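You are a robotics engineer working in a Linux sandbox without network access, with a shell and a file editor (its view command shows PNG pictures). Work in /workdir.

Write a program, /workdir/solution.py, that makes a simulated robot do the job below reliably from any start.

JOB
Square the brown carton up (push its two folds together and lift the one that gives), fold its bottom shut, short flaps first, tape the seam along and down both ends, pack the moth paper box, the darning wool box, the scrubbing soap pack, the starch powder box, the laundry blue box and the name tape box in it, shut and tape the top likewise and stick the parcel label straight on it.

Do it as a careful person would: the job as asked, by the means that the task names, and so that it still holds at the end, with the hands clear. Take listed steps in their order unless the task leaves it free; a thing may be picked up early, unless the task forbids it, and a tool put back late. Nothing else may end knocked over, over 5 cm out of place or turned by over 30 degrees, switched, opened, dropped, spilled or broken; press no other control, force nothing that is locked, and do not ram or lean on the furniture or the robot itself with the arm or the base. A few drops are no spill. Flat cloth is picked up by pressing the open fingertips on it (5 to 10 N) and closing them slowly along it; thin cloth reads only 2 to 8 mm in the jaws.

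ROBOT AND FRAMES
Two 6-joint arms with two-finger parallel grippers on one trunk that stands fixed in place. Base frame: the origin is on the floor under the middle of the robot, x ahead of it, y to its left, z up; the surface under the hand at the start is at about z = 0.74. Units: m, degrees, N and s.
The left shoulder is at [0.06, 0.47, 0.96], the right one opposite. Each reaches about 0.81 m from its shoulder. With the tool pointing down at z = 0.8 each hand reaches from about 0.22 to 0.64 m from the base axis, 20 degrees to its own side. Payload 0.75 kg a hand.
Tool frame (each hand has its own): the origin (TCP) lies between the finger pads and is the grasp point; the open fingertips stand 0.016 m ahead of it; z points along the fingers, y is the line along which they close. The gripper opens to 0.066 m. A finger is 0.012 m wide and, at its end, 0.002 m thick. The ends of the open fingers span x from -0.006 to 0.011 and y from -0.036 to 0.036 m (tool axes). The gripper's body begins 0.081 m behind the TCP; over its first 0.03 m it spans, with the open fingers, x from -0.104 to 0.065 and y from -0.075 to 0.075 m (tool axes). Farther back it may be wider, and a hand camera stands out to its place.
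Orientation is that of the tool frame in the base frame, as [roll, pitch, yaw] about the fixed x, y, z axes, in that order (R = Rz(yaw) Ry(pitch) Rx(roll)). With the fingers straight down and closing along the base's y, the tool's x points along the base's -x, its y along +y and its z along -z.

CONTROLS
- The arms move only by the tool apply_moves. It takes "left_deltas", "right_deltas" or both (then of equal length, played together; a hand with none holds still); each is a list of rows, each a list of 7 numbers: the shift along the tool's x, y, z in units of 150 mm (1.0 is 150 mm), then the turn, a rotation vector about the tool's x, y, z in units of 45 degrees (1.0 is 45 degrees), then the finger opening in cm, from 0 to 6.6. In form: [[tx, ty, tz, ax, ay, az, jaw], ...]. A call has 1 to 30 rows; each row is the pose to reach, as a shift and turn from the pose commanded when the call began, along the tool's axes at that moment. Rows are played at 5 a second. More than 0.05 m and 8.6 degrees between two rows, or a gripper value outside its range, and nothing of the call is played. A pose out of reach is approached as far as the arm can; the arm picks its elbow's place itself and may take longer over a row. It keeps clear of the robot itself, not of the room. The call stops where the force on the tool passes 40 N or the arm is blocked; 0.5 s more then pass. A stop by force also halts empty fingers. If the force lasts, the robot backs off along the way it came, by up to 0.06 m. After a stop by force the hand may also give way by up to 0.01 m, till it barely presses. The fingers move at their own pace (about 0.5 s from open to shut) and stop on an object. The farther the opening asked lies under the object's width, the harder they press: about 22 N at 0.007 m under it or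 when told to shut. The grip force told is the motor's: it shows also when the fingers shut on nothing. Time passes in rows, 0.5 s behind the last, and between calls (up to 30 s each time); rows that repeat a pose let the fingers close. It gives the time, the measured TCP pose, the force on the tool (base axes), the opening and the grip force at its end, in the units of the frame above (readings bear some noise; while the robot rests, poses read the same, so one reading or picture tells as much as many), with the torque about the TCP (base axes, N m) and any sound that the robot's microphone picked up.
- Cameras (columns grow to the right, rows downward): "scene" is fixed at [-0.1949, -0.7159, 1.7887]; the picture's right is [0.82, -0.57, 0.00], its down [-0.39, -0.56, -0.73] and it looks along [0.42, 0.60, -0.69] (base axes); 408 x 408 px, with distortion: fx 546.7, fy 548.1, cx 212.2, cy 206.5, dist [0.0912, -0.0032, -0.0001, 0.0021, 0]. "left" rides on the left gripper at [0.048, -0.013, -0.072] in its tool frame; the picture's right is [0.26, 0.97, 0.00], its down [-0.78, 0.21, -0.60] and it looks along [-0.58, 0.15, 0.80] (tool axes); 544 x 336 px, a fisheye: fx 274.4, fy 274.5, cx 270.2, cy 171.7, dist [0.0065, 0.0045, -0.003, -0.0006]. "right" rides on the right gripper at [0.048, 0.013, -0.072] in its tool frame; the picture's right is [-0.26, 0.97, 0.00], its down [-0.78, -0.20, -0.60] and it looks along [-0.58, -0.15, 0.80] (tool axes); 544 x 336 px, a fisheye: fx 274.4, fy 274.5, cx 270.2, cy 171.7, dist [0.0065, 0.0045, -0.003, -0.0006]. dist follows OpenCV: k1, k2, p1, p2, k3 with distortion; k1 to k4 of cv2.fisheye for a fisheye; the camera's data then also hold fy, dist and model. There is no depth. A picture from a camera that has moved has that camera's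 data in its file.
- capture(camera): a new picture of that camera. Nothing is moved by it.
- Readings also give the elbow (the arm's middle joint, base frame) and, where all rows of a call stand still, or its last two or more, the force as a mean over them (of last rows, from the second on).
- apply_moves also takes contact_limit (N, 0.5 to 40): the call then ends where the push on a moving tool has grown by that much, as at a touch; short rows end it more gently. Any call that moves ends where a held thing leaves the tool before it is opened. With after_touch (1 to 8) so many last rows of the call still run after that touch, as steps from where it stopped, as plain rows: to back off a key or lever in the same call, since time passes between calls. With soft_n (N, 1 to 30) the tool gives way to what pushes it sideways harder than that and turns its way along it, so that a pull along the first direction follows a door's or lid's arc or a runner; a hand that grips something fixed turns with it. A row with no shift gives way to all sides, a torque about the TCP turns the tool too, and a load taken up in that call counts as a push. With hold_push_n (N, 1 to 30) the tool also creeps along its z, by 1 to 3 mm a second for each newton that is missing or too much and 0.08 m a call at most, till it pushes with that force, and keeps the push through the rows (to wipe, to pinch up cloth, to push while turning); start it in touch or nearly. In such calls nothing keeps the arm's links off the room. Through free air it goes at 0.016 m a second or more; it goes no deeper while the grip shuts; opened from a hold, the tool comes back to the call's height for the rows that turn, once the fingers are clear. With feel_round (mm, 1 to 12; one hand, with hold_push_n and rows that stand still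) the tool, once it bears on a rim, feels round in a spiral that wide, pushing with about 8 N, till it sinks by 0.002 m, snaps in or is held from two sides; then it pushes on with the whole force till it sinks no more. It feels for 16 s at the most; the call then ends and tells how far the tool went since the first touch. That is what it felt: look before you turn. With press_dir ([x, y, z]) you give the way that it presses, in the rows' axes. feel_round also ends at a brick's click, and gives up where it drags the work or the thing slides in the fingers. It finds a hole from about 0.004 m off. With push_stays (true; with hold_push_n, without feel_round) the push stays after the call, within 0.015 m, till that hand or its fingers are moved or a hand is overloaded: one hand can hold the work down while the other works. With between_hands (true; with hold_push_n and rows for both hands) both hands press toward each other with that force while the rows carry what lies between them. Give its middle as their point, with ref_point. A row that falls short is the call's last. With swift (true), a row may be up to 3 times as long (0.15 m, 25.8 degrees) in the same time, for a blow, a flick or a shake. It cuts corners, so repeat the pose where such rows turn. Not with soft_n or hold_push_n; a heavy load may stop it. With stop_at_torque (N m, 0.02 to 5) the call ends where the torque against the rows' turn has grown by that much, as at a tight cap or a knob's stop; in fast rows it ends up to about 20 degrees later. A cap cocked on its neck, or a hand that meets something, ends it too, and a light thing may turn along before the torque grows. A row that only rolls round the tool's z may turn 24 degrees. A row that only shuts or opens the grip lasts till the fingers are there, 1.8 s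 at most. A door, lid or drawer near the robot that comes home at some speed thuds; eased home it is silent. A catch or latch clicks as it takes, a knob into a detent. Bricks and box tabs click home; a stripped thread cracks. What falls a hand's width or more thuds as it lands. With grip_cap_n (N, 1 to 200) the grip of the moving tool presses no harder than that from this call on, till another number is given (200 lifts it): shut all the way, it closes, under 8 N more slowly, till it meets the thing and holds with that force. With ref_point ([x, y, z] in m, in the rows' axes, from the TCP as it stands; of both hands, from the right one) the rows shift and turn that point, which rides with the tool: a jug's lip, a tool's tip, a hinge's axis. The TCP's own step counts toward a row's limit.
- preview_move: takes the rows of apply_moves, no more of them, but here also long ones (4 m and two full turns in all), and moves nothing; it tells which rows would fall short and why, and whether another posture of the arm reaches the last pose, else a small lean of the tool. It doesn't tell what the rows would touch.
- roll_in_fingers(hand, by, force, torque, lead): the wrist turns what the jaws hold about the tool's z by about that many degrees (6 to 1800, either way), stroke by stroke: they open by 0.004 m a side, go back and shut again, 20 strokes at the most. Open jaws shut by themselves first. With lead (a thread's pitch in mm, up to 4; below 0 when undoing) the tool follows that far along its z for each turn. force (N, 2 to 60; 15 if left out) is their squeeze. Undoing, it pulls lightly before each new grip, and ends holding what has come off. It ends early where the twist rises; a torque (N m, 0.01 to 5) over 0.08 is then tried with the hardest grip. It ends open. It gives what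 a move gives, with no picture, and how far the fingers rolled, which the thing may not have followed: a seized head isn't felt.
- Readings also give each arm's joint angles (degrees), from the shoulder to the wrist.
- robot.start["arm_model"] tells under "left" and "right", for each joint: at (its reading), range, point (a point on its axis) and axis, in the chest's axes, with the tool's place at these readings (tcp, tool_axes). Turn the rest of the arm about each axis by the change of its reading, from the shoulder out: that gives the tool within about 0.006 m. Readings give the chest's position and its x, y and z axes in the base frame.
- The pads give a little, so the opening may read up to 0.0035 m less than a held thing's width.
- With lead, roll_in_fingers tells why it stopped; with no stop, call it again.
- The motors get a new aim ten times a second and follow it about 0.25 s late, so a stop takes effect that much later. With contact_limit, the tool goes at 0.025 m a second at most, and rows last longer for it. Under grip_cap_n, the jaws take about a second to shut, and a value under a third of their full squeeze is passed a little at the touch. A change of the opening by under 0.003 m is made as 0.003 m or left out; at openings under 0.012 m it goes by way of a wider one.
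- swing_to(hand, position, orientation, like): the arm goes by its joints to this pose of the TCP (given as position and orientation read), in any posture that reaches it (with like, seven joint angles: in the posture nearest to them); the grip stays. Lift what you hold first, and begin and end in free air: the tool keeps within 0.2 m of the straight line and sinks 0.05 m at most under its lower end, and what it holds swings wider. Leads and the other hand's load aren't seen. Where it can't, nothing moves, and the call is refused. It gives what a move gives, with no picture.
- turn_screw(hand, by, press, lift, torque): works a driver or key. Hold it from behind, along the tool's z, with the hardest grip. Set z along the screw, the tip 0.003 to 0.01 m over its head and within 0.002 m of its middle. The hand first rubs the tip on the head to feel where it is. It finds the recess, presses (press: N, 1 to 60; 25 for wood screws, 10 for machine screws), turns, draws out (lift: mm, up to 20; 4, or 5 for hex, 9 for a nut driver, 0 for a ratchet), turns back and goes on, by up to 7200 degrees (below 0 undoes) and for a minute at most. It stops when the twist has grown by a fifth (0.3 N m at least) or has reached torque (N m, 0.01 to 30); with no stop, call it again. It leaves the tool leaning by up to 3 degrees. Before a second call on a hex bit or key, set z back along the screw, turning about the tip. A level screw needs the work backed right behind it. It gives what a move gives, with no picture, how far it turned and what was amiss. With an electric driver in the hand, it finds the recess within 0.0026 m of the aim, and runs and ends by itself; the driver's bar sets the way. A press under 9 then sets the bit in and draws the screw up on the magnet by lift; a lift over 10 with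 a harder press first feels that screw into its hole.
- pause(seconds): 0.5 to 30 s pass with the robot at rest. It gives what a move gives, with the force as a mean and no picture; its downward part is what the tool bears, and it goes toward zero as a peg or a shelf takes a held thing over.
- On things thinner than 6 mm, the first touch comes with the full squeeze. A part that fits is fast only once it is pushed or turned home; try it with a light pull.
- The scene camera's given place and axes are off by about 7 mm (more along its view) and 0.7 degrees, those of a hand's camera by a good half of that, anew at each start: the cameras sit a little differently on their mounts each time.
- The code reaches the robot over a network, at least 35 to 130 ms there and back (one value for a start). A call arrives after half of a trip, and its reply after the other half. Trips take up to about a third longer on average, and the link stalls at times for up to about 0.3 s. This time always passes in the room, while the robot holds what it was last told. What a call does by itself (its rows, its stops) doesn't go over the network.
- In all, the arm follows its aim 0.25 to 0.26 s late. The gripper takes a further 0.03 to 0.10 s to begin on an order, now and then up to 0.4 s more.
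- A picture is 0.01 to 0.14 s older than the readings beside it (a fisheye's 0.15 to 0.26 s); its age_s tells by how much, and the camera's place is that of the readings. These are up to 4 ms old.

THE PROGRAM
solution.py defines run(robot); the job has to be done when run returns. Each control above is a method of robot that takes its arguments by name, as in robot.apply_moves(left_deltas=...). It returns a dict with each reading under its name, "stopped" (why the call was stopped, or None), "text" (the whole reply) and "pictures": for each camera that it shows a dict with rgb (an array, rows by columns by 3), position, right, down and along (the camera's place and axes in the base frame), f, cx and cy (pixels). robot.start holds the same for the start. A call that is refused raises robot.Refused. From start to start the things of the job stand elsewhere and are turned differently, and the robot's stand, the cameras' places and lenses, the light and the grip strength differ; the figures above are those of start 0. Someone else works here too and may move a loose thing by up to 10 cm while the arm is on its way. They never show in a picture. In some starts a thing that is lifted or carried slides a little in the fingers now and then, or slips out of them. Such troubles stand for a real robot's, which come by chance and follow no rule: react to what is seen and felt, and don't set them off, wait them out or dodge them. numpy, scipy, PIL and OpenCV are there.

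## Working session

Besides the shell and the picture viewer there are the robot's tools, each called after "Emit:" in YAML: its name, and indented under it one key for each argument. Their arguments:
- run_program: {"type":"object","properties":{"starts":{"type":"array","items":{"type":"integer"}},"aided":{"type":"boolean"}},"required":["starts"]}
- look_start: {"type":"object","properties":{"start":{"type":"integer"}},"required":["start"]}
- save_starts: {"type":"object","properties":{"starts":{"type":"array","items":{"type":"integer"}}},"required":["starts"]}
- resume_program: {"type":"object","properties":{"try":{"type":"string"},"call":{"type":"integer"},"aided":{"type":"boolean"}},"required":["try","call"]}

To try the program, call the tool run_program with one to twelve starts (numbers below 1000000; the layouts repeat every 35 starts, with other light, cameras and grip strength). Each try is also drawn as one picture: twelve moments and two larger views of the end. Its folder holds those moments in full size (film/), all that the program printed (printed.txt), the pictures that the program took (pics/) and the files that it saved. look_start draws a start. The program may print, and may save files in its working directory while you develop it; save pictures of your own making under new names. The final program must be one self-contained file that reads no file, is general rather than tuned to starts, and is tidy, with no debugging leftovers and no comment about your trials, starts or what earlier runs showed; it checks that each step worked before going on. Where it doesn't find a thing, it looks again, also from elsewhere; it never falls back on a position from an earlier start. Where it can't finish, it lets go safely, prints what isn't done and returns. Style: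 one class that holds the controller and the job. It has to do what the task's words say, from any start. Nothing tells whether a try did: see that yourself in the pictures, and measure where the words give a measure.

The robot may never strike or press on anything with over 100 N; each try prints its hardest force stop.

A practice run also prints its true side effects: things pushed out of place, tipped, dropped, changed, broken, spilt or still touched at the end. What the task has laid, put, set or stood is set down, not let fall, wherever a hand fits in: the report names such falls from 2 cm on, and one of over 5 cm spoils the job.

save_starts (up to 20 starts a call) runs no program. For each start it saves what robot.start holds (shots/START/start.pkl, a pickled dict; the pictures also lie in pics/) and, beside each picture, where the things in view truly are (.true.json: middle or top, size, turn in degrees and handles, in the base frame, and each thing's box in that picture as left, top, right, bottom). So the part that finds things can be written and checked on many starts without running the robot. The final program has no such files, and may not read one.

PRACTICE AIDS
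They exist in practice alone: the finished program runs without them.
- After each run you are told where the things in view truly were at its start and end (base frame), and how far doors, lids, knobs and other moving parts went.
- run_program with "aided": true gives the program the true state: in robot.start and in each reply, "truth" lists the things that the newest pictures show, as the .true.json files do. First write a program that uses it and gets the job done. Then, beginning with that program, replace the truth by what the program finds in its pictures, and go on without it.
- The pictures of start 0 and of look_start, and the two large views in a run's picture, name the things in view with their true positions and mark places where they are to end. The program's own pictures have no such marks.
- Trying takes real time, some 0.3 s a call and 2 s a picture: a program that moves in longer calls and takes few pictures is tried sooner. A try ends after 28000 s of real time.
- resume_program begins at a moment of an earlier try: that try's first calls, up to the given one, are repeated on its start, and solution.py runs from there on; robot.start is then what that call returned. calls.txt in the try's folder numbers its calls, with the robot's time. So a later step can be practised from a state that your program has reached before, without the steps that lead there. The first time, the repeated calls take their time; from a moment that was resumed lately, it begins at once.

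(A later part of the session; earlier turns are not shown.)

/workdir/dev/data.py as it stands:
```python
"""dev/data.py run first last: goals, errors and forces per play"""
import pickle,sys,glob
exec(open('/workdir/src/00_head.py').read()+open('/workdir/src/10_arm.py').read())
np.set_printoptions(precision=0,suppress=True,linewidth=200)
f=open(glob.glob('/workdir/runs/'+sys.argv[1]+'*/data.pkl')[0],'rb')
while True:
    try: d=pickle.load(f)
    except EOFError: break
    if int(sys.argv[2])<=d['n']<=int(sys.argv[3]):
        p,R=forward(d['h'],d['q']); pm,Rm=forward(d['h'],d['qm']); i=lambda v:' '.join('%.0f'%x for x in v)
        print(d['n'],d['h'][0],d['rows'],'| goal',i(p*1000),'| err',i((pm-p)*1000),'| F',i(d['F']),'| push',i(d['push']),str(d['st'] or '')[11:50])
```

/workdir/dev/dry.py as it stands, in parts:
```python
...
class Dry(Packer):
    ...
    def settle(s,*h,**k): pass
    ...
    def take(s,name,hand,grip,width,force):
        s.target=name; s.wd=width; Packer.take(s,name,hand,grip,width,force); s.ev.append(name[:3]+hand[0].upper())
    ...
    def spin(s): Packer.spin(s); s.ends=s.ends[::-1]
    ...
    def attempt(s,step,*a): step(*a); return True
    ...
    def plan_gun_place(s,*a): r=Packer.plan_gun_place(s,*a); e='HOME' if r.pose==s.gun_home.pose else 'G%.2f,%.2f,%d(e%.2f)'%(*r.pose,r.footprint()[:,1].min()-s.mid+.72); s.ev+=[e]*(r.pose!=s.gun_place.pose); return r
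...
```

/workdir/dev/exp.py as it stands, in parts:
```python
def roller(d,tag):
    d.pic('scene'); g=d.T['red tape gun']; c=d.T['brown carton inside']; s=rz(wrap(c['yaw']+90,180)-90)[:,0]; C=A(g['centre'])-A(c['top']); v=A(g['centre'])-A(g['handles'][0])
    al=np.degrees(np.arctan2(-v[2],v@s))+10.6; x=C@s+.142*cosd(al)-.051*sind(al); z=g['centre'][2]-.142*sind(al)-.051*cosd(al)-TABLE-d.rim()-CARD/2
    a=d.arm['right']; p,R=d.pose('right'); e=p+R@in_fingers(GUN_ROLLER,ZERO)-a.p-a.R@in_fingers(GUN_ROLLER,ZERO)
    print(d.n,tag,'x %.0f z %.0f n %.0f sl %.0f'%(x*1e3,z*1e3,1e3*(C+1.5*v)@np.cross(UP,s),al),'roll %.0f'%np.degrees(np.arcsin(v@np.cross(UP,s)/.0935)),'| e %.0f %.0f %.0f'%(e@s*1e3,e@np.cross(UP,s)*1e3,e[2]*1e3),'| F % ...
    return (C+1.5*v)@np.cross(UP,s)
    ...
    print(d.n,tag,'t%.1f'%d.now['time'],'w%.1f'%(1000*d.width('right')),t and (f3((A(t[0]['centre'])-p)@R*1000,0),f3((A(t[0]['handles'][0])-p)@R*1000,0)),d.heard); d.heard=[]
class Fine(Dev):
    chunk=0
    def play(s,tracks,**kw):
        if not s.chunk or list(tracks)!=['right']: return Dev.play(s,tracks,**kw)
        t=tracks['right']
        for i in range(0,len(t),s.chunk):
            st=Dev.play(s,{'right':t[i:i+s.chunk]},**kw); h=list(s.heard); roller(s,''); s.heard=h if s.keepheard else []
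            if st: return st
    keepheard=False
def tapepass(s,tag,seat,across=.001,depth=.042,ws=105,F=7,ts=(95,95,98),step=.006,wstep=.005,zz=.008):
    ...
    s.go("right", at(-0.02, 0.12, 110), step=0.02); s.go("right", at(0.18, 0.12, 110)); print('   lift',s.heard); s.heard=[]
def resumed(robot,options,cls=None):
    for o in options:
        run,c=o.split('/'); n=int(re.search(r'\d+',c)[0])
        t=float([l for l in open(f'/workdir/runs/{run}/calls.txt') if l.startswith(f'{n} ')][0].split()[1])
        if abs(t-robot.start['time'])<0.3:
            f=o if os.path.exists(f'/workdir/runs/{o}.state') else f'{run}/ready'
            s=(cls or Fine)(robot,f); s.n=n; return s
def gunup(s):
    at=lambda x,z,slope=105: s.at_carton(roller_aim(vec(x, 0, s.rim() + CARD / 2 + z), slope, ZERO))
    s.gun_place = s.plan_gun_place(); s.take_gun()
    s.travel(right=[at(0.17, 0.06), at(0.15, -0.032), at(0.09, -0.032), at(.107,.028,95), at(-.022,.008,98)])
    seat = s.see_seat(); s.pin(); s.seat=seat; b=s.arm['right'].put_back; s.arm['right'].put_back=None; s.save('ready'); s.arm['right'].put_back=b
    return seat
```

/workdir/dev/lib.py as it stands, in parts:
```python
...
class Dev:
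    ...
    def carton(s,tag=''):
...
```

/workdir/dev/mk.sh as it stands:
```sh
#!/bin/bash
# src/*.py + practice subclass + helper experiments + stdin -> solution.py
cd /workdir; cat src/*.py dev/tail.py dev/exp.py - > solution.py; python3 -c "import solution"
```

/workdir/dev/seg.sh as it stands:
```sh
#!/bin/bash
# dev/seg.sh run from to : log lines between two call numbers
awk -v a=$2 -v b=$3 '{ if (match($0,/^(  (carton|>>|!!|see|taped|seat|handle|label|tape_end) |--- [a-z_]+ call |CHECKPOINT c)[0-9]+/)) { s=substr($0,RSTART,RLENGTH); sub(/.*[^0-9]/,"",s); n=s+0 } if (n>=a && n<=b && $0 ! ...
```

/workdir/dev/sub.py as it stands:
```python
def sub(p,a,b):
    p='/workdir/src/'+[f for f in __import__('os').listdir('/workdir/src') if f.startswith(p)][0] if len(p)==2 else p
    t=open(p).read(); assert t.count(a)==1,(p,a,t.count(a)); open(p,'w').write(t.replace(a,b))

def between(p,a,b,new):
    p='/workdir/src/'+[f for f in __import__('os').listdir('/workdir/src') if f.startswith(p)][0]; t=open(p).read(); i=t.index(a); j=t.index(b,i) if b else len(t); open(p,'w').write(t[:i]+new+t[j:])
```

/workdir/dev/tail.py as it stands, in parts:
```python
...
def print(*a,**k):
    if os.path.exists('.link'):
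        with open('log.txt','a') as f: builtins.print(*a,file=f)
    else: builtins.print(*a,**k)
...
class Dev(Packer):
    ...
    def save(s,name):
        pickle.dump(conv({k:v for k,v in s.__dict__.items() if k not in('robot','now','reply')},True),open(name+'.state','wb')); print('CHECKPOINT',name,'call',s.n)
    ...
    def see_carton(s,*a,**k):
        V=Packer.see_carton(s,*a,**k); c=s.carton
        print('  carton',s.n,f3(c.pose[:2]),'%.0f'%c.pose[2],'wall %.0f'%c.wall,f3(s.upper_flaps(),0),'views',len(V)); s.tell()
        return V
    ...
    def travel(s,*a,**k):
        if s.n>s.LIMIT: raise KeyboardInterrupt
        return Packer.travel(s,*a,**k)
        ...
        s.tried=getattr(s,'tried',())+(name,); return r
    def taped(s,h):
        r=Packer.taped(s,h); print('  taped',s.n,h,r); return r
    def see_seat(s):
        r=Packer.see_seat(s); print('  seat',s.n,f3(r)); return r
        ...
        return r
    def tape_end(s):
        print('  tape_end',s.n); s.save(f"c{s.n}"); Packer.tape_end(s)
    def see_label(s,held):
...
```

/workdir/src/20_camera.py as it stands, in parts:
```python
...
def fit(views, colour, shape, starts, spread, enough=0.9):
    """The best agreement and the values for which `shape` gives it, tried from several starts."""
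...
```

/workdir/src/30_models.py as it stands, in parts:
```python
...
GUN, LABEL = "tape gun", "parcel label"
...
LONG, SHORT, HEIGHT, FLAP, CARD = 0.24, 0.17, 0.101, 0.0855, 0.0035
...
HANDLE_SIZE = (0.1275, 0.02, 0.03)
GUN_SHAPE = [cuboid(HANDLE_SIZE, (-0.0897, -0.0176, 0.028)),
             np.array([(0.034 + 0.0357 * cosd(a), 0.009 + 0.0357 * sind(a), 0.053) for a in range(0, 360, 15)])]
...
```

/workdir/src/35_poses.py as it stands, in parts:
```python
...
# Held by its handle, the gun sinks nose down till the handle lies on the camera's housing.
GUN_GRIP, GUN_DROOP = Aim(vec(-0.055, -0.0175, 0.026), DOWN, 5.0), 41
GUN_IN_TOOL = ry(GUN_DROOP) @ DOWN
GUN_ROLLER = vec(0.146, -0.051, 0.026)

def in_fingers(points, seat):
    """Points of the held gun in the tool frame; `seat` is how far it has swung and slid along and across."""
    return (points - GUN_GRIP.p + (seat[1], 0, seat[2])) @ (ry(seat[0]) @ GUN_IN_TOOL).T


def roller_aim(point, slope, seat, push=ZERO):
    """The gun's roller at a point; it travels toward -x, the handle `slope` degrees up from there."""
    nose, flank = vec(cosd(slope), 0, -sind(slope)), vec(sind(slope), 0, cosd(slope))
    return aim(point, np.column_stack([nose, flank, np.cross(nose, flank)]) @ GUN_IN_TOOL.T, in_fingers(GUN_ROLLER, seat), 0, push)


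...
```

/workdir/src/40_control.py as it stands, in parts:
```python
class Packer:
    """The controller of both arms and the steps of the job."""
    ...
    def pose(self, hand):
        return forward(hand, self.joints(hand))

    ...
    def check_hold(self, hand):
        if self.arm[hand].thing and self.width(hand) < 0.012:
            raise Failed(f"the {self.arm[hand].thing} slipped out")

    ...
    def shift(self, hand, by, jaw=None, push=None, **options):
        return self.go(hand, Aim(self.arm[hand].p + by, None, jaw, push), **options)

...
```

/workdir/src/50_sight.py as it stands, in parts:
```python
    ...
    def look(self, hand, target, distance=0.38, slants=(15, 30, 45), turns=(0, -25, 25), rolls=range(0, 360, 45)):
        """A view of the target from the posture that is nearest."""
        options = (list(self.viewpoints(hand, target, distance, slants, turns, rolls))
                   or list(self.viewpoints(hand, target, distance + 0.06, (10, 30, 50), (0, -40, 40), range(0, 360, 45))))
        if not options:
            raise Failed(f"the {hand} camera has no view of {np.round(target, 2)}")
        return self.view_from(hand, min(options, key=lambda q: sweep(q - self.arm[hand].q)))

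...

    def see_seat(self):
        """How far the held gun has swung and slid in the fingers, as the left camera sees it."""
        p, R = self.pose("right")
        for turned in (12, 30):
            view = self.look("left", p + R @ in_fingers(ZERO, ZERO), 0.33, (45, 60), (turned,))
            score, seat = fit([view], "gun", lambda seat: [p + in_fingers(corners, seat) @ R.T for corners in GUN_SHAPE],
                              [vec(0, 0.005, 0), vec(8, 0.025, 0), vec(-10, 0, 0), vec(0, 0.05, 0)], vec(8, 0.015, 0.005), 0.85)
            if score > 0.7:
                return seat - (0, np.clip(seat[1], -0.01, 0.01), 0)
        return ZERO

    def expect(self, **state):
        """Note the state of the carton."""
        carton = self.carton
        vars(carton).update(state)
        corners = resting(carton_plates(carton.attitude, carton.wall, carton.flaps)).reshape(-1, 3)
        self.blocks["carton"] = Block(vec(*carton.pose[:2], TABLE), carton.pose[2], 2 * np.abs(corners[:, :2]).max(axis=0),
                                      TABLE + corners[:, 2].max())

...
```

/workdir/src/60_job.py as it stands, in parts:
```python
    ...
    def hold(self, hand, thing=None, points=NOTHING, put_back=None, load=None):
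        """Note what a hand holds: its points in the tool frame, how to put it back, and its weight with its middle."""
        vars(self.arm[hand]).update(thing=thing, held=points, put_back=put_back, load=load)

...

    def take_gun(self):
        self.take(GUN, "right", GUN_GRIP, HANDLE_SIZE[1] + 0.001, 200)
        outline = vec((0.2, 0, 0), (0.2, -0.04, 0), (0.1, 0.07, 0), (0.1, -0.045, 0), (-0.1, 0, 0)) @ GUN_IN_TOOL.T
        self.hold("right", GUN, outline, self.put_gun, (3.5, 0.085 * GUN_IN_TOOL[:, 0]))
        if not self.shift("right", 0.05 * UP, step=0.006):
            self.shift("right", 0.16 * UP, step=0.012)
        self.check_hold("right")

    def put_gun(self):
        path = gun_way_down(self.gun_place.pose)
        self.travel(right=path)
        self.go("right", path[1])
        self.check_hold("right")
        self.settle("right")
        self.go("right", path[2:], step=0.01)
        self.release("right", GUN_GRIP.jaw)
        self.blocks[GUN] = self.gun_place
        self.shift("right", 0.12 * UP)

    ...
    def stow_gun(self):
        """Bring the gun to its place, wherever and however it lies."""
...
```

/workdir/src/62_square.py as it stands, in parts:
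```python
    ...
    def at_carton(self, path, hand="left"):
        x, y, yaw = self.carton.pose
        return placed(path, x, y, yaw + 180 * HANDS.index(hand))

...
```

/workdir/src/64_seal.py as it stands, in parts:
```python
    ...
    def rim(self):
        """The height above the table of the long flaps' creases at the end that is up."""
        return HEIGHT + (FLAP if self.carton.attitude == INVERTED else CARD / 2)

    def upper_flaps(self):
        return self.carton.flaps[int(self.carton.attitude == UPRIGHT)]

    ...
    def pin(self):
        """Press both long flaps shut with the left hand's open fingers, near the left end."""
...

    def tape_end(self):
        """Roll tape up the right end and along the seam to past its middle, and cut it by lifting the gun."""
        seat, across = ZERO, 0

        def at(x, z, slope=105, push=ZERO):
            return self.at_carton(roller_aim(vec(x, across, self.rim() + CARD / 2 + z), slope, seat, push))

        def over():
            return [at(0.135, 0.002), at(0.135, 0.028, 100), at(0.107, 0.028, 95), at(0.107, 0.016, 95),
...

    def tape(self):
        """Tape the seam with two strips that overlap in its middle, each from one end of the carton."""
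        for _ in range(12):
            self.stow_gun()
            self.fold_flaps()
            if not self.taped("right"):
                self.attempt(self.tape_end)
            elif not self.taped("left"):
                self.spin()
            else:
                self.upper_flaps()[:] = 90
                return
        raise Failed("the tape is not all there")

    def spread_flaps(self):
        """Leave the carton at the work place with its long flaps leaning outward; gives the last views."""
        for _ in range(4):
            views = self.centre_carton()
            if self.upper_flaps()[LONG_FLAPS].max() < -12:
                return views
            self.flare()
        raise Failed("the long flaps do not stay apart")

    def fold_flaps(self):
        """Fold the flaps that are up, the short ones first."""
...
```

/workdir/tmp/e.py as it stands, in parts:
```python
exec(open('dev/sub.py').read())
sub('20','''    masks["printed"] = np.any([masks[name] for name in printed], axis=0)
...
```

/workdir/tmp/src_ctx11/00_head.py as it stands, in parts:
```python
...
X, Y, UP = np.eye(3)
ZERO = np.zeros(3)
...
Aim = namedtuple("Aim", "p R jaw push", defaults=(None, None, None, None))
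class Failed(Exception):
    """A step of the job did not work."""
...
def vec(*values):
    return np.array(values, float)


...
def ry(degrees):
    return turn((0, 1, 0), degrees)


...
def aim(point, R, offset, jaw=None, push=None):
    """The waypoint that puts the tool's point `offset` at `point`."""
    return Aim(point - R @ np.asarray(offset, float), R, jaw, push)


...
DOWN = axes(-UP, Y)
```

```bash
cd /workdir; python3 - <<'E'
exec(open('dev/sub.py').read())
sub('35','''GUN_GRIP, GUN_DROOP = Aim(vec(-0.055, -0.0175, 0.026), DOWN, 5.0), 41
GUN_IN_TOOL = ry(GUN_DROOP) @ DOWN
GUN_ROLLER = vec(0.146, -0.051, 0.026)''','''GUN_GRIP, GUN_DROOP = Aim(vec(-0.05, -0.0175, 0.026), DOWN, 5.0), 41
GUN_IN_TOOL, GUN_SEAT = ry(GUN_DROOP) @ DOWN, vec(-1, 0.011, 0.003)
GUN_ROLLER = vec(0.141, -0.051, 0.026)''')
between('50','    def see_seat(self):','    def expect(','''    def see_seat(self):
        """How far the held gun has swung and slid in the fingers, as the left camera sees it."""
        p, R = self.pose("right")
        for turned in (12, 30):
            view = self.look("left", p + R @ in_fingers(ZERO, ZERO), 0.33, (45, 60), (turned,))
            score, seat = fit([view], "gun", lambda seat: [p + in_fingers(corners, seat) @ R.T for corners in GUN_SHAPE],
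                              GUN_SEAT + vec((0, 0, 0), (8, 0.015, 0), (-10, -0.01, 0), (0, 0.04, 0)), vec(8, 0.015, 0.005), 0.85)
            if score > 0.7:
                return seat
        return GUN_SEAT

''')
between('60','    def take_gun(self):','    def put_gun(','''    def take_gun(self):
        """Lift the gun with a light grip, in which it sinks into its seat, and then hold it fast."""
        self.take(GUN, "right", GUN_GRIP, HANDLE_SIZE[1] + 0.001, 14)
        outline = vec((0.2, 0, 0), (0.2, -0.04, 0), (0.1, 0.07, 0), (0.1, -0.045, 0), (-0.1, 0, 0)) @ GUN_IN_TOOL.T
        self.hold("right", GUN, outline, self.put_gun, (3.5, 0.085 * GUN_IN_TOOL[:, 0]))
        if not self.shift("right", 0.05 * UP, step=0.006):
            self.shift("right", 0.12 * UP, step=0.012)
        self.shift("right", 0.04 * UP, step=0.012, grip_cap_n=200)
        self.check_hold("right")

''')
between('64','    def tape_end(self):','    def taped(','''    def tape_end(self, aside=0.0, nearer=0.0):
        """Roll tape up the right end and along the seam to past its middle, and cut it by lifting the gun.

        The roller is aimed beside the seam, since the load pushes it over; `aside` and `nearer` (the end) vary the aim."""
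        seat, across, edge = GUN_SEAT, 0, LONG / 2 + CARD + 0.0115

        def at(x, z, slope=105, force=0):
            return self.at_carton(roller_aim(vec(x, across + aside - 0.011, self.rim() + CARD / 2 + z), slope, seat, -force * UP))

        self.gun_place = self.plan_gun_place()
        self.take_gun()
        self.travel(right=[at(0.17, 0.06), at(0.15, -0.037), at(0.09, -0.037), at(0.107, 0.03, 95), at(-0.022, 0.01, 98)])
        seat = self.see_seat()
        if seat[1] > 0.04 or not -9 < seat[0] < 18:
            raise Failed("the tape gun is askew in the fingers")
        self.pin()
        for across, depth in ((0, 0.034), (0, 0.044), (-0.01, 0.038), (0.01, 0.038), (0, 0.054)):
            self.go("right", at(edge + 0.02, -0.037))
            self.settle("right")
            self.heard = []
            self.go("right", [at(edge - depth, -0.037), at(edge - depth, -0.002)], step=0.005)  # the gun gives in the fingers
            if "rip" in " ".join(self.heard):
                break
            self.go("right", at(edge + 0.02, -0.002))
        else:
            raise Failed("the tape does not take")
        x = max(0.098, edge + 0.004 - depth) + nearer
        self.go("right", [at(edge - depth, 0.032, 103), at(x + 0.002, 0.028, 95), at(x + 0.002, 0.016, 95),
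                          at(x, 0.01, 95, 7), at(0.075, 0.01, 95, 7)], step=0.005)
        if np.linalg.norm((self.pose("right")[0] - self.arm["right"].p)[:2]) > 0.016:
            self.go("right", at(edge + 0.02, 0.03))
            raise Failed("the roller caught on the edge")
        self.go("right", [at(0.045, 0.01, 95, 7), at(-0.022, 0.01, 98, 7)], step=0.006)
        self.go("right", at(-0.02, 0.13, 110), step=0.012)
        self.go("right", at(0.2, 0.15, 110))
        self.shift("left", 0.1 * UP, push=ZERO)
        self.put_gun()

''')
between('64','    def tape(self):','    def spread_flaps(','''    def tape(self):
        """Tape the seam with two strips that overlap in its middle, each from one end of the carton."""
        aims, tried = itertools.cycle(((0, 0), (0, 0.006), (0.007, 0), (-0.006, -0.005))), False
        way = next(aims)
        for _ in range(12):
            self.stow_gun()
            self.fold_flaps()
            if not self.taped("right"):
                way = next(aims) if tried else way
                tried = self.attempt(self.tape_end, *way) or tried
            elif not self.taped("left"):
                tried = False
                self.spin()
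            else:
                self.upper_flaps()[:] = 90
                return
        raise Failed("the tape is not all there")

''')
s=open('dev/tail.py').read()
s=s.replace('''    def tape_end(s):
        print('  tape_end',s.n); s.save(f"c{s.n}"); Packer.tape_end(s)''','''    def tape_end(s,*a):
        print('  tape_end',s.n,a); s.save(f"c{s.n}"); Packer.tape_end(s,*a)''')
open('dev/tail.py','w').write(s)
s=open('dev/exp.py').read()
s=s[:s.index('class Fine')]+'''class Fine(Dev):
    quiet=True
    def go(s,h,path,**kw):
        r=Dev.go(s,h,path,**kw)
        if h=='right' and s.arm['right'].thing==GUN and s.arm['left'].push.any():
            keep=list(s.heard); s.heard=keep[s.told if s.told<=len(keep) else 0:]; roller(s,''); s.heard=keep; s.told=len(keep)
        return r
    told=0
'''+s[s.index('def resumed'):s.index('def gunup')]
s=s.replace("in_fingers(GUN_ROLLER,ZERO)","in_fingers(GUN_ROLLER,GUN_SEAT)")
open('dev/exp.py','w').write(s)
E
dev/mk.sh <<'E'
def trial(robot):
    s=resumed(robot,['103_start36/c220','103_start40/c341','103_start48/c252','103_start35/c237'])
    s.attempt(s.tape_end); s.see_carton(); s.taped('right')
    s.attempt(s.tape_end); s.see_carton(); s.taped('right')
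E
```

```text
(no output)
```

Emit:
resume_program:
  try: "103_start36"
  call: 220
  aided: true

```text
start 36: the program ran to its end; ended at 708 s after 108 calls; force stops 0; side effects: none; picture: runs/108_start36/film.png
truly, at the start (base frame, m): brown carton middle [0.45, 0.085, 0.742], turned -90.0 degrees; moth paper box middle [0.516, 0.488, 0.752], turned 122.0 degrees; brown carton inside top [0.405, 0.085, 0.828], turned -90.0 degrees; darning wool box middle [0.688, 0.298, 0.755], turned -20.0 degrees; scrubbing soap pack middle [0.355, 0.29, 0.757], turned 4.0 degrees; starch powder box middle [0.531, 0.26, 0.759], turned -9.0 degrees; laundry blue box middle [0.32, 0.435, 0.755], turned -121.0 degrees; name tape box middle [0.617, 0.175, 0.753], turned 85.0 degrees; parcel label middle [0.51, -0.455, 0.815], turned -90.0 degrees; brown carton back bottom flap middle [0.356, -0.085, 0.752], turned to 0.0 degrees (shut 90.0, open 0.0); brown carton right bottom flap middle [0.36, -0.12, 0.745], turned to -0.0 degrees (shut 90.0, open 0.0); brown carton front bottom flap middle [0.356, 0.085, 0.742], turned to 0.0 degrees (shut 90.0, open 0.0); brown carton back wall middle [0.45, -0.085, 0.752], turned to 178.0 degrees (shut 90.0, open 0.0); brown carton left bottom flap middle [0.36, 0.12, 0.749], turned to 0.0 degrees (shut 90.0, open 0.0); brown carton right wall middle [0.45, -0.12, 0.745], turned to 2.0 degrees (shut 90.0, open 0.0); brown carton left wall middle [0.45, 0.12, 0.749], turned to 2.0 degrees (shut 90.0, open 0.0)
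truly, at the end (base frame, m): brown carton middle [0.282, 0.038, 0.876], turned -92.0 degrees; moth paper box middle [0.516, 0.488, 0.752], turned 122.0 degrees; brown carton inside top [0.368, 0.035, 0.921], turned -92.0 degrees; darning wool box middle [0.688, 0.298, 0.755], turned -20.0 degrees; scrubbing soap pack middle [0.423, 0.391, 0.757], turned 48.0 degrees; starch powder box middle [0.54, 0.332, 0.759], turned -16.0 degrees; laundry blue box middle [0.32, 0.435, 0.755], turned -121.0 degrees; name tape box middle [0.617, 0.175, 0.753], turned 85.0 degrees; parcel label middle [0.51, -0.455, 0.815], turned -90.0 degrees; brown carton left bottom flap middle [0.372, 0.116, 0.92], turned to 94.0 degrees (shut 90.0, open 0.0); brown carton right bottom flap middle [0.365, -0.041, 0.919], turned to 95.3 degrees (shut 90.0, open 0.0); brown carton right wall middle [0.364, -0.084, 0.876], turned to 91.5 degrees (shut 90.0, open 0.0); brown carton front bottom flap middle [0.325, 0.037, 0.927], turned to 90.5 degrees (shut 90.0, open 0.0); brown carton back bottom flap middle [0.412, 0.038, 0.927], turned to 90.1 degrees (shut 90.0, open 0.0); brown carton left wall middle [0.373, 0.159, 0.876], turned to 91.5 degrees (shut 90.0, open 0.0); brown carton back wall middle [0.455, 0.037, 0.876], turned to 88.5 degrees (shut 90.0, open 0.0)
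truly, parts that move: brown carton back bottom flap turns from 90 (shut) to 0 (open) degrees: 0 at the start, 0 to 90.1 on the way, 90.1 at the end; brown carton right bottom flap turns from 90 (shut) to 0 (open) degrees: -0 at the start, -0 to 95.3 on the way, 95.3 at the end; brown carton front bottom flap turns from 90 (shut) to 0 (open) degrees: 0 at the start, 0 to 90.5 on the way, 90.5 at the end; brown carton back wall turns from 90 (shut) to 0 (open) degrees: 178 at the start, 88.4 to 178 on the way, 88.5 at the end; brown carton left bottom flap turns from 90 (shut) to 0 (open) degrees: 0 at the start, 0 to 94 on the way, 94 at the end; brown carton right wall turns from 90 (shut) to 0 (open) degrees: 2 at the start, 2 to 91.6 on the way, 91.5 at the end; brown carton left wall turns from 90 (shut) to 0 (open) degrees: 2 at the start, 2 to 91.6 on the way, 91.5 at the end; brown carton right top flap turns from 90 (shut) to 0 (open) degrees: -0 at the start, -0 to -0 on the way, -0 at the end
```

```bash
cd /workdir; cat runs/108_start36/log.txt | cut -c1-150
```

```text
  tape_end 220 ()
CHECKPOINT c220 call 220
  see 223 tape gun ok [0.394 -0.569] -31 err [5 2] 0 
  seat 236 [-0.270 0.004 0.003]
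242  x 156 z -41 n -20 sl 106 roll -3 | e 1 -5 -3 | F -0 -2 w 21.7 gt 88 y21
246  x 134 z -17 n -10 sl 98 roll -1 | e 8 -1 -4 | F 3 -7 w 23.6 gt 89 y21
248  x 158 z -9 n -10 sl 104 roll 1 | e -4 -5 -0 | F -2 -4 w 22.1 gt 90 y21
250  x 160 z -44 n -5 sl 104 roll 1 | e -2 -2 -0 | F -1 -2 w 22.1 gt 91 y21
252  x 134 z -22 n -8 sl 95 roll -1 | e 11 -0 -5 | F 4 -8 w 24.3 gt 90 y21 rip
254  x 84 z 12 n 2 sl 94 roll 3 | e -1 7 10 | F 4 4 w 22.2 gt 93 y21 rip, rip
256  x -20 z 12 n -9 sl 99 roll 1 | e -5 -3 9 | F 4 4 w 22.1 gt 91 y21 rip, rip, rip
258  x -16 z 124 n -7 sl 110 roll 0 | e -2 -3 1 | F -1 -7 w 22.1 gt 90 y21 rip, snap
260  x 205 z 144 n -5 sl 109 roll 1 | e -2 0 4 | F -2 -1 w 22.1 gt 91 y21
  carton 272 [0.371 0.029] -91 wall 90 [90 88 90 88] views 2
   T  C[0.285 0.030 0.876] yaw-92.0 tilt90 babo=90 bawa=88 frbo=90 in[0.372 0.028 0.921] y-92 lebo=94 lewa=92 ribo=95 riwa=92
  taped 274 right True
  tape_end 274 ()
CHECKPOINT c274 call 274
  see 277 tape gun ok [0.491 -0.295] 31 err [3 3] 0 
  seat 290 [0.797 0.006 0.003]
296  x 151 z -38 n -12 sl 106 roll -1 | e -3 -3 -2 | F -0 -3 w 21.7 gt 89 y28
299  x 133 z -16 n -5 sl 98 roll 1 | e 9 -1 -5 | F 1 -6 w 23.4 gt 90 y28
301  x 158 z -6 n -7 sl 105 roll 0 | e -3 -2 -0 | F -3 -3 w 22.1 gt 91 y28
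303  x 162 z -41 n -0 sl 104 roll 2 | e 2 4 1 | F -1 -2 w 22.1 gt 92 y28
306  x 131 z -21 n -7 sl 96 roll 0 | e 11 0 -6 | F 3 -7 w 24.3 gt 90 y28 rip, rip
308  x 80 z 12 n 1 sl 95 roll 3 | e -3 6 8 | F 3 3 w 22.1 gt 93 y28 rip, rip
310  x -24 z 12 n -14 sl 99 roll 0 | e -7 -5 7 | F 6 3 w 22.1 gt 90 y28 rip, rip, rip
312  x -14 z 124 n -8 sl 109 roll 1 | e -1 -4 -0 | F -0 -5 w 22.1 gt 91 y28 snap
314  x 204 z 142 n -3 sl 110 roll 2 | e -1 -2 -0 | F -2 -1 w 22.1 gt 91 y28
  carton 326 [0.367 0.036] -91 wall 90 [90 88 90 88] views 2
   T  C[0.282 0.038 0.876] yaw-92.0 tilt90 babo=90 bawa=88 frbo=90 in[0.368 0.035 0.921] y-92 lebo=94 lewa=92 ribo=95 riwa=92
  taped 328 right True
```

```bash
cd /workdir; python3 - <<'E'
exec(open('dev/sub.py').read())
sub('64','((0, 0.034), (0, 0.044), (-0.01, 0.038), (0.01, 0.038), (0, 0.054))','((0, 0.042), (0, 0.05), (-0.01, 0.045), (0.01, 0.045), (0, 0.058))')
sub('64','x = max(0.098, edge + 0.004 - depth) + nearer','x = max(0.098, edge + 0.011 - depth) + nearer')
sub('64','''        self.go("right", [at(edge - depth, 0.032, 103), at(x + 0.002, 0.028, 95), at(x + 0.002, 0.016, 95),
                          at(x, 0.01, 95, 7), at(0.075, 0.01, 95, 7)], step=0.005)''','''        self.go("right", [at(edge - depth, 0.035, 103), at(x + 0.002, 0.032, 95), at(x + 0.002, 0.02, 95),
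                          at(x, 0.014, 95, 7), at(0.075, 0.014, 95, 7)], step=0.005)''')
sub('64','[at(0.045, 0.01, 95, 7), at(-0.022, 0.01, 98, 7)]','[at(0.045, 0.014, 95, 7), at(-0.022, 0.014, 98, 7)]')
E
dev/mk.sh <<'E'
def trial(robot):
    s=resumed(robot,['103_start36/c220','103_start40/c341','103_start48/c252','103_start35/c237'])
    s.attempt(s.tape_end); s.see_carton(); s.taped('right')
    s.attempt(s.tape_end); s.see_carton(); s.taped('right')
E
```

```text
(no output)
```

Emit:
resume_program:
  try: "103_start40"
  call: 341
  aided: true

```text
start 40: the program ran to its end; ended at 1031 s after 95 calls; force stops 0; side effects: none; picture: runs/109_start40/film.png
truly, at the start (base frame, m): brown carton middle [0.403, 0.074, 0.742], turned -79.0 degrees; moth paper box middle [0.477, 0.498, 0.752], turned 127.0 degrees; brown carton inside top [0.359, 0.066, 0.828], turned -79.0 degrees; darning wool box middle [0.687, 0.393, 0.755], turned 31.0 degrees; scrubbing soap pack middle [0.443, 0.347, 0.757], turned 75.0 degrees; starch powder box middle [0.604, 0.106, 0.759], turned -163.0 degrees; laundry blue box middle [0.366, 0.48, 0.755], turned -98.0 degrees; name tape box middle [0.585, 0.244, 0.753], turned 147.0 degrees; parcel label middle [0.446, -0.499, 0.815], turned -71.0 degrees; brown carton back bottom flap middle [0.342, -0.11, 0.752], turned to 0.0 degrees (shut 90.0, open 0.0); brown carton front bottom flap middle [0.311, 0.057, 0.742], turned to 0.0 degrees (shut 90.0, open 0.0); brown carton left bottom flap middle [0.308, 0.092, 0.749], turned to 0.0 degrees (shut 90.0, open 0.0); brown carton left wall middle [0.396, 0.109, 0.749], turned to 2.0 degrees (shut 90.0, open 0.0); brown carton back wall middle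 [0.434, -0.093, 0.752], turned to 178.0 degrees (shut 90.0, open 0.0); brown carton left top flap middle [0.485, 0.125, 0.749], turned to 0.0 degrees (shut 90.0, open 0.0); brown carton front top flap middle [0.495, 0.092, 0.742], turned to 0.0 degrees (shut 90.0, open 0.0)
truly, at the end (base frame, m): brown carton middle [0.459, 0.039, 0.876], turned 97.0 degrees; moth paper box middle [0.477, 0.498, 0.752], turned 127.0 degrees; brown carton inside top [0.372, 0.029, 0.921], turned 97.0 degrees; darning wool box middle [0.687, 0.393, 0.755], turned 31.0 degrees; scrubbing soap pack middle [0.443, 0.347, 0.757], turned 75.0 degrees; starch powder box middle [0.33, 0.337, 0.759], turned 94.0 degrees; laundry blue box middle [0.366, 0.48, 0.755], turned -98.0 degrees; name tape box middle [0.585, 0.244, 0.753], turned 147.0 degrees; parcel label middle [0.446, -0.499, 0.815], turned -71.0 degrees; brown carton right bottom flap middle [0.361, 0.11, 0.922], turned to 91.3 degrees (shut 90.0, open 0.0); brown carton left bottom flap middle [0.383, -0.046, 0.923], turned to 90.5 degrees (shut 90.0, open 0.0); brown carton back bottom flap middle [0.328, 0.03, 0.927], turned to 90.3 degrees (shut 90.0, open 0.0); brown carton right wall middle [0.358, 0.153, 0.876], turned to 87.7 degrees (shut 90.0, open 0.0); brown carton left wall middle [0.386, -0.089, 0.876], turned to 87.7 degrees (shut 90.0, open 0.0); brown carton front bottom flap middle [0.416, 0.034, 0.927], turned to 90.3 degrees (shut 90.0, open 0.0); brown carton back wall middle [0.285, 0.025, 0.876], turned to 92.3 degrees (shut 90.0, open 0.0)
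truly, parts that move: brown carton back bottom flap turns from 90 (shut) to 0 (open) degrees: 0 at the start, -56.7 to 90.3 on the way, 90.3 at the end; brown carton front bottom flap turns from 90 (shut) to 0 (open) degrees: 0 at the start, -55.7 to 90.3 on the way, 90.3 at the end; brown carton left bottom flap turns from 90 (shut) to 0 (open) degrees: 0 at the start, -0.2 to 147.5 on the way, 90.5 at the end; brown carton left wall turns from 90 (shut) to 0 (open) degrees: 2 at the start, 2 to 135 on the way, 87.7 at the end; brown carton back wall turns from 90 (shut) to 0 (open) degrees: 178 at the start, 45 to 178 on the way, 92.3 at the end; brown carton left top flap turns from 90 (shut) to 0 (open) degrees: 0 at the start, 0 to 0 on the way, 0 at the end; brown carton front top flap turns from 90 (shut) to 0 (open) degrees: 0 at the start, -0.6 to 3 on the way, -0.5 at the end; brown carton back top flap turns from 90 (shut) to 0 (open) degrees: 0 at the start, -1 to 1.4 on the way, 0.7 at the end
```

```bash
cd /workdir; cat runs/109_start40/log.txt | cut -c1-150
```

```text
  tape_end 341 ()
CHECKPOINT c341 call 341
  see 344 tape gun ok [0.599 -0.320] -2 err [-0 -6] -0 
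  seat 357 [-1.031 0.009 0.002]
363  x 151 z -34 n -13 sl 106 roll -1 | e 1 -4 1 | F -0 -3 w 21.7 gt 88 y20 rip, rip snap
367  x 132 z -16 n -5 sl 96 roll -2 | e 20 9 -6 | F 6 -8 w 23.4 gt 89 y20 rip, rip
369  x 75 z 12 n -4 sl 94 roll 1 | e 2 3 -0 | F 3 -2 w 21.8 gt 91 y20 rip, rip
371  x -31 z 12 n -12 sl 99 roll -0 | e -6 -4 0 | F 4 -0 w 21.8 gt 90 y20 rip, rip, rip
373  x -23 z 131 n -9 sl 110 roll 0 | e -2 -2 4 | F -0 -6 w 21.8 gt 90 y20 snap
375  x 200 z 149 n -3 sl 110 roll 1 | e 3 2 1 | F -2 -2 w 21.8 gt 90 y20
  carton 388 [0.376 0.024] -84 wall 87 [90 88 90 88] views 2
   T  C[0.461 0.034 0.876] yaw96.0 tilt90 babo=90 bawa=92 frbo=90 in[0.375 0.024 0.921] y96 lebo=90 lewa=88 ribo=91 riwa=88
  taped 390 right True
  tape_end 390 ()
CHECKPOINT c390 call 390
  see 393 tape gun ok [0.603 -0.320] -2 err [-1 -5] -1 
  seat 404 [-1.057 0.008 0.002]
410  x 144 z -33 n -12 sl 106 roll -2 | e -5 0 0 | F 1 -3 w 21.7 gt 88 y24
413  x 132 z -16 n -3 sl 96 roll -1 | e 23 6 -7 | F 5 -8 w 23.0 gt 89 y24 rip, rip
415  x 79 z 12 n -1 sl 94 roll 1 | e 6 3 -1 | F 4 -1 w 21.8 gt 91 y24 rip, rip
417  x -25 z 13 n -10 sl 98 roll -1 | e -0 -2 -0 | F 4 0 w 21.8 gt 90 y24 rip, rip, rip
419  x -20 z 129 n -4 sl 109 roll 1 | e 1 0 2 | F 0 -6 w 21.8 gt 90 y24 snap
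421  x 199 z 150 n -4 sl 110 roll 1 | e 2 -1 2 | F -1 -2 w 21.8 gt 91 y24
  carton 434 [0.374 0.028] -84 wall 87 [90 88 90 88] views 2
   T  C[0.459 0.039 0.876] yaw97.0 tilt90 babo=90 bawa=92 frbo=90 in[0.372 0.029 0.921] y97 lebo=90 lewa=88 ribo=91 riwa=88
  taped 436 right True
```

```bash
cd /workdir; sed -i 's/0\.014, 95, 7/0.012, 95, 7/g; s/0\.014, 98, 7/0.012, 98, 7/' src/64_seal.py; W=190 dev/seg.sh 103_start35 708 800; echo; W=190 dev/seg.sh 103_start57 600 690; python3 dev/data.py 103_start35 728 753
```

```text
  carton 712 [0.382 0.003] -84 wall 91 [-26 0 -25 1]
   T  bato=-27 frto=-26 in[0.378 0.007 0.748] y96 lewa=90
  contains name tap True ('[0.337 0.009 0.759]', 94.0, 3)
--- fold_flaps call 712 t=1671
  carton 716 [0.382 0.003] -84 wall 91 [-26 0 -25 1]
   T  bato=-27 frto=-26 in[0.378 0.007 0.748] y96 lewa=90
  carton 729 [0.383 0.003] -84 wall 91 [-26 62 -26 90]
   T  bato=-27 frto=-26 in[0.378 0.007 0.748] y96 leto=64 lewa=90 rito=90
  carton 746 [0.379 0.005] -83 wall 90 [52 88 -25 88]
   T  bato=52 frto=-26 in[0.375 0.008 0.748] y97 leto=88 lewa=90 rito=90
  >> 752 stopped in row 21 (right hand): the force on the tool passed its limit at 40 N (the readings are from after the stop)
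Mishap: a hand ran into something.
--- let_go call 752 t=1789
  carton 758 [0.402 0.022] -77 wall 90 [52 88 -9 88]
   T  bato=52 frto=3 in[0.400 0.027 0.748] y104 leto=88 lewa=90 rito=90
  carton 774 [0.387 0.016] -84 wall 91 [51 88 -0 88]
   T  bato=52 frto=3 in[0.384 0.019 0.748] y95 leto=88 lewa=90 rito=90
  >> 779 stopped in row 17 (right hand): the force on the tool passed its limit at 40 N (the readings are from after the stop)
Mishap: a hand ran into something.
--- let_go call 779 t=1860
  carton 785 [0.421 0.032] -77 wall 90 [52 88 11 88]
   T  bato=52 frto=10 in[0.417 0.037 0.748] y103 leto=88 lewa=90 rito=90
  carton 799 [0.408 0.017] -85 wall 91 [51 88 11 88]
   T  bato=52 frto=10 in[0.404 0.021 0.748] y95 leto=88 lewa=90 rito=90

  carton 603 [0.380 0.014] -86 wall 90 [51 88 -20 88]
   T  bato=52 frto=-20 in[0.383 0.014 0.748] y93 leto=87 lewa=90 rito=92
  >> 609 stopped in row 19 (right hand): the force on the tool passed its limit at 41 N (the readings are from after the stop)
Mishap: a hand ran into something.
--- let_go call 609 t=1460
  carton 615 [0.408 0.036] -80 wall 90 [52 88 1 88]
   T  bato=52 in[0.409 0.036 0.748] y101 leto=87 lewa=90 rito=92
  carton 630 [0.381 0.015] -86 wall 90 [53 88 3 88]
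   T  bato=52 in[0.384 0.015 0.748] y94 leto=87 lewa=90 rito=92
  carton 643 [0.413 0.028] -78 wall 89 [52 88 16 88]
   T  bato=52 frto=14 in[0.417 0.027 0.748] y102 leto=87 lewa=90 rito=92
  carton 657 [0.383 0.014] -86 wall 90 [52 88 15 88]
   T  bato=52 frto=14 in[0.387 0.015 0.748] y94 leto=87 lewa=90 rito=92
  carton 670 [0.385 0.025] -80 wall 89 [52 88 27 88]
   T  bato=52 frto=26 in[0.389 0.025 0.748] y100 leto=87 lewa=90 rito=92
  carton 683 [0.385 0.025] -80 wall 89 [53 88 53 88]
   T  bato=53 frto=52 in[0.389 0.025 0.748] y100 leto=88 lewa=90 rito=92
--- tape call 683 t=1671
  see 685 tape gun ok [0.520 -0.296] 15 err [-2 -0] -1 
  carton 689 [0.385 0.025] -80 wall 89 [53 88 52 88]
   T  bato=53 frto=52 in[0.389 0.025 0.748] y100 leto=88 lewa=90 rito=92
  taped 689 right False
  tape_end 689
728 r 11 | goal 369 -137 1110 | err -0 -1 1 | F 3 2 1 | push 0 0 0 
730 r 9 | goal 359 -109 945 | err 1 2 1 | F 2 -0 2 | push 0 0 0 
731 r 2 | goal 359 -109 885 | err -3 0 -1 | F 0 0 1 | push 0 0 0 
732 r 2 | goal 359 -109 885 | err 2 -2 -3 | F -2 -1 2 | push 0 0 0 
733 r 2 | goal 359 -109 885 | err 1 0 0 | F 3 1 -2 | push 0 0 0 
734 r 7 | goal 357 -88 846 | err 3 -0 -0 | F -1 -2 4 | push 0 -0 -4 
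735 l 15 | goal 541 13 969 | err 1 3 -3 | F -4 4 -0 | push 0 0 0 
736 l 2 | goal 541 13 909 | err 0 -1 2 | F 2 -1 2 | push 0 0 0 
737 l 2 | goal 541 13 909 | err 0 -2 2 | F 2 -1 2 | push 0 0 0 
738 l 2 | goal 541 13 909 | err 0 -2 2 | F 2 -3 5 | push 0 0 0 
739 l 22 | goal 405 18 855 | err 2 3 1 | F 2 1 10 | push -0 -0 -6 
741 l 11 | goal 440 2 966 | err -0 2 -4 | F -0 0 -2 | push 0 0 0 
742 r 7 | goal 359 -109 975 | err -1 -2 -0 | F 0 -1 -2 | push 0 0 0 
743 l 17 | goal 279 74 1118 | err 0 0 1 | F -0 0 -2 | push 0 0 0 
745 r 9 | goal 358 -204 1064 | err 0 -3 -2 | F -1 0 -1 | push 0 0 0 
747 l 17 | goal 424 11 947 | err 2 0 -1 | F 0 -0 1 | push 0 0 0 
748 r 10 | goal 223 -8 970 | err 0 2 1 | F -3 -3 0 | push 0 0 0 
749 l 2 | goal 424 11 887 | err 2 1 1 | F 0 -1 1 | push 0 0 0 
749 r 2 | goal 223 -8 910 | err -1 2 3 | F 1 0 2 | push 0 0 0 
750 l 2 | goal 424 11 887 | err 0 0 -1 | F 0 1 3 | push 0 0 0 
750 r 2 | goal 223 -8 910 | err -1 2 2 | F -1 0 5 | push 0 0 0 
751 l 2 | goal 424 11 887 | err -2 -3 2 | F 2 -1 -2 | push 0 0 0 
751 r 2 | goal 223 -8 910 | err -1 -0 1 | F 0 4 1 | push 0 0 0 
753 l 6 | goal 419 57 937 | err -5 -1 -2 | F -0 1 -1 | push 0 0 0 
```

```bash
cd /workdir; for s in 36 44 48; do n=$(grep -E "^--- fold_flaps" runs/103_start$s/log.txt | sed -n 2p | awk '{print $4}'); echo == $s $n; W=150 dev/seg.sh 103_start$s $n $((n+75)) | grep -v "^   T" ; done; W=170 dev/seg.sh 103_start44 800 900
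```

```text
== 36 846
  carton 846 [0.373 0.001] -85 wall 93 [-27 -0 -23 1]
  contains name tap True ('[0.330 0.006 0.759]', -87.0, 3)
--- fold_flaps call 846 t=1834
  carton 850 [0.373 0.001] -85 wall 92 [-27 1 -23 3]
  carton 863 [0.366 -0.000] -85 wall 92 [-35 62 -17 90]
  carton 880 [0.303 -0.012] -71 wall 92 [-7 62 -13 90]
  >> 885 left hand out of reach, approached as far as the arm can: row 3 (row 3: the arm would meet the robot's body; short by 0.021 m and 0.0 degrees
  >> 886 left hand out of reach, approached as far as the arm can: row 1 (row 1: the arm would meet the robot's body; short by 0.01 m and 0.0 degrees)
  >> 887 left hand out of reach, approached as far as the arm can: row 1 (row 1: the arm would meet the robot's body; short by 0.009 m and 0.0 degrees
  >> 888 left hand out of reach, approached as far as the arm can: row 1 (row 1: the arm would meet the robot's body; short by 0.008 m and 1.0 degrees
  >> 889 left hand out of reach, approached as far as the arm can: row 1 (row 1: the arm would meet the robot's body; short by 0.012 m and 1.0 degrees
  carton 899 [0.316 -0.007] -71 wall 92 [2 62 -23 90]
  >> 904 left hand out of reach, approached as far as the arm can: row 3 (row 3: the arm would meet the robot's body; short by 0.005 m and 0.0 degrees
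  >> 905 left hand out of reach, approached as far as the arm can: row 1 (row 1: the arm would meet the robot's body; short by 0.01 m and 0.0 degrees)
  carton 914 [0.381 0.013] -84 wall 93 [3 62 -23 90]
== 44 547
  carton 547 [0.395 -0.002] -83 wall 90 [-28 -6 -26 1]
  contains name tap True ('[0.351 0.002 0.759]', 98.0, 3)
--- fold_flaps call 547 t=1299
  carton 551 [0.395 -0.002] -83 wall 89 [-28 -11 -26 1]
  carton 564 [0.394 -0.003] -83 wall 89 [-30 62 -25 90]
  carton 581 [0.385 0.000] -80 wall 89 [52 88 -25 88]
  >> 587 stopped in row 18 (right hand): the force on the tool passed its limit at 40 N (the readings are from after the stop)
Mishap: a hand ran into something.
--- let_go call 587 t=1418
  carton 593 [0.423 0.024] -73 wall 90 [52 88 -12 88]
  carton 609 [0.379 0.016] -86 wall 90 [51 88 -7 88]
  carton 622 [0.410 0.029] -78 wall 89 [52 88 13 88]
== 48 649
  carton 649 [0.384 0.003] -88 wall 89 [-26 0 -23 2]
  contains name tap True ('[0.343 0.005 0.759]', -90.0, 3)
--- fold_flaps call 649 t=1491
  carton 653 [0.384 0.003] -88 wall 89 [-26 0 -23 2]
  carton 666 [0.381 0.004] -88 wall 89 [-30 62 -21 90]
  carton 681 [0.370 0.010] -83 wall 89 [53 88 -23 88]
  >> 687 stopped in row 20 (right hand): the force on the tool passed its limit at 44 N (the readings are from after the stop)
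Mishap: a hand ran into something.
--- let_go call 687 t=1606
  carton 693 [0.410 0.033] -75 wall 89 [52 88 -11 88]
  carton 708 [0.370 0.013] -88 wall 92 [50 88 2 88]
  carton 721 [0.404 0.028] -79 wall 89 [53 88 12 88]
  see 803 tape gun ok [0.431 -0.350] 4 err [-2 -5] -0 
  carton 807 [0.376 0.028] -86 wall 91 [90 88 90 88]
   T  bato=90 frto=90 in[0.374 0.032 0.748] y95 leto=90 lewa=90 rito=90
  taped 809 right True
  taped 813 left False
  see 829 tape gun ok [0.431 -0.350] 4 err [-2 -5] -0 
  carton 833 [0.494 0.027] -125 wall 89 [90 88 90 88]
   T  bato=90 frto=90 in[0.492 0.032 0.748] y-125 rito=90
Mishap: the left hand does not reach.
--- let_go call 833 t=2018
  see 835 tape gun ok [0.431 -0.350] 4 err [-2 -5] -0 
  carton 839 [0.495 0.026] -125 wall 89 [90 88 90 88]
   T  bato=90 frto=90 in[0.492 0.032 0.748] y-125 leto=90 lewa=90 rito=90
Mishap: the left hand does not reach.
--- let_go call 839 t=2027
  see 841 tape gun ok [0.431 -0.350] 4 err [-2 -5] -0 
  carton 845 [0.495 0.026] -125 wall 89 [90 88 90 88]
   T  bato=90 frto=90 in[0.492 0.032 0.748] y-125 leto=90 lewa=90 rito=90
Stopped: the left hand does not reach. Not done: tape the top, stick the label on, put the tape gun back.
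```

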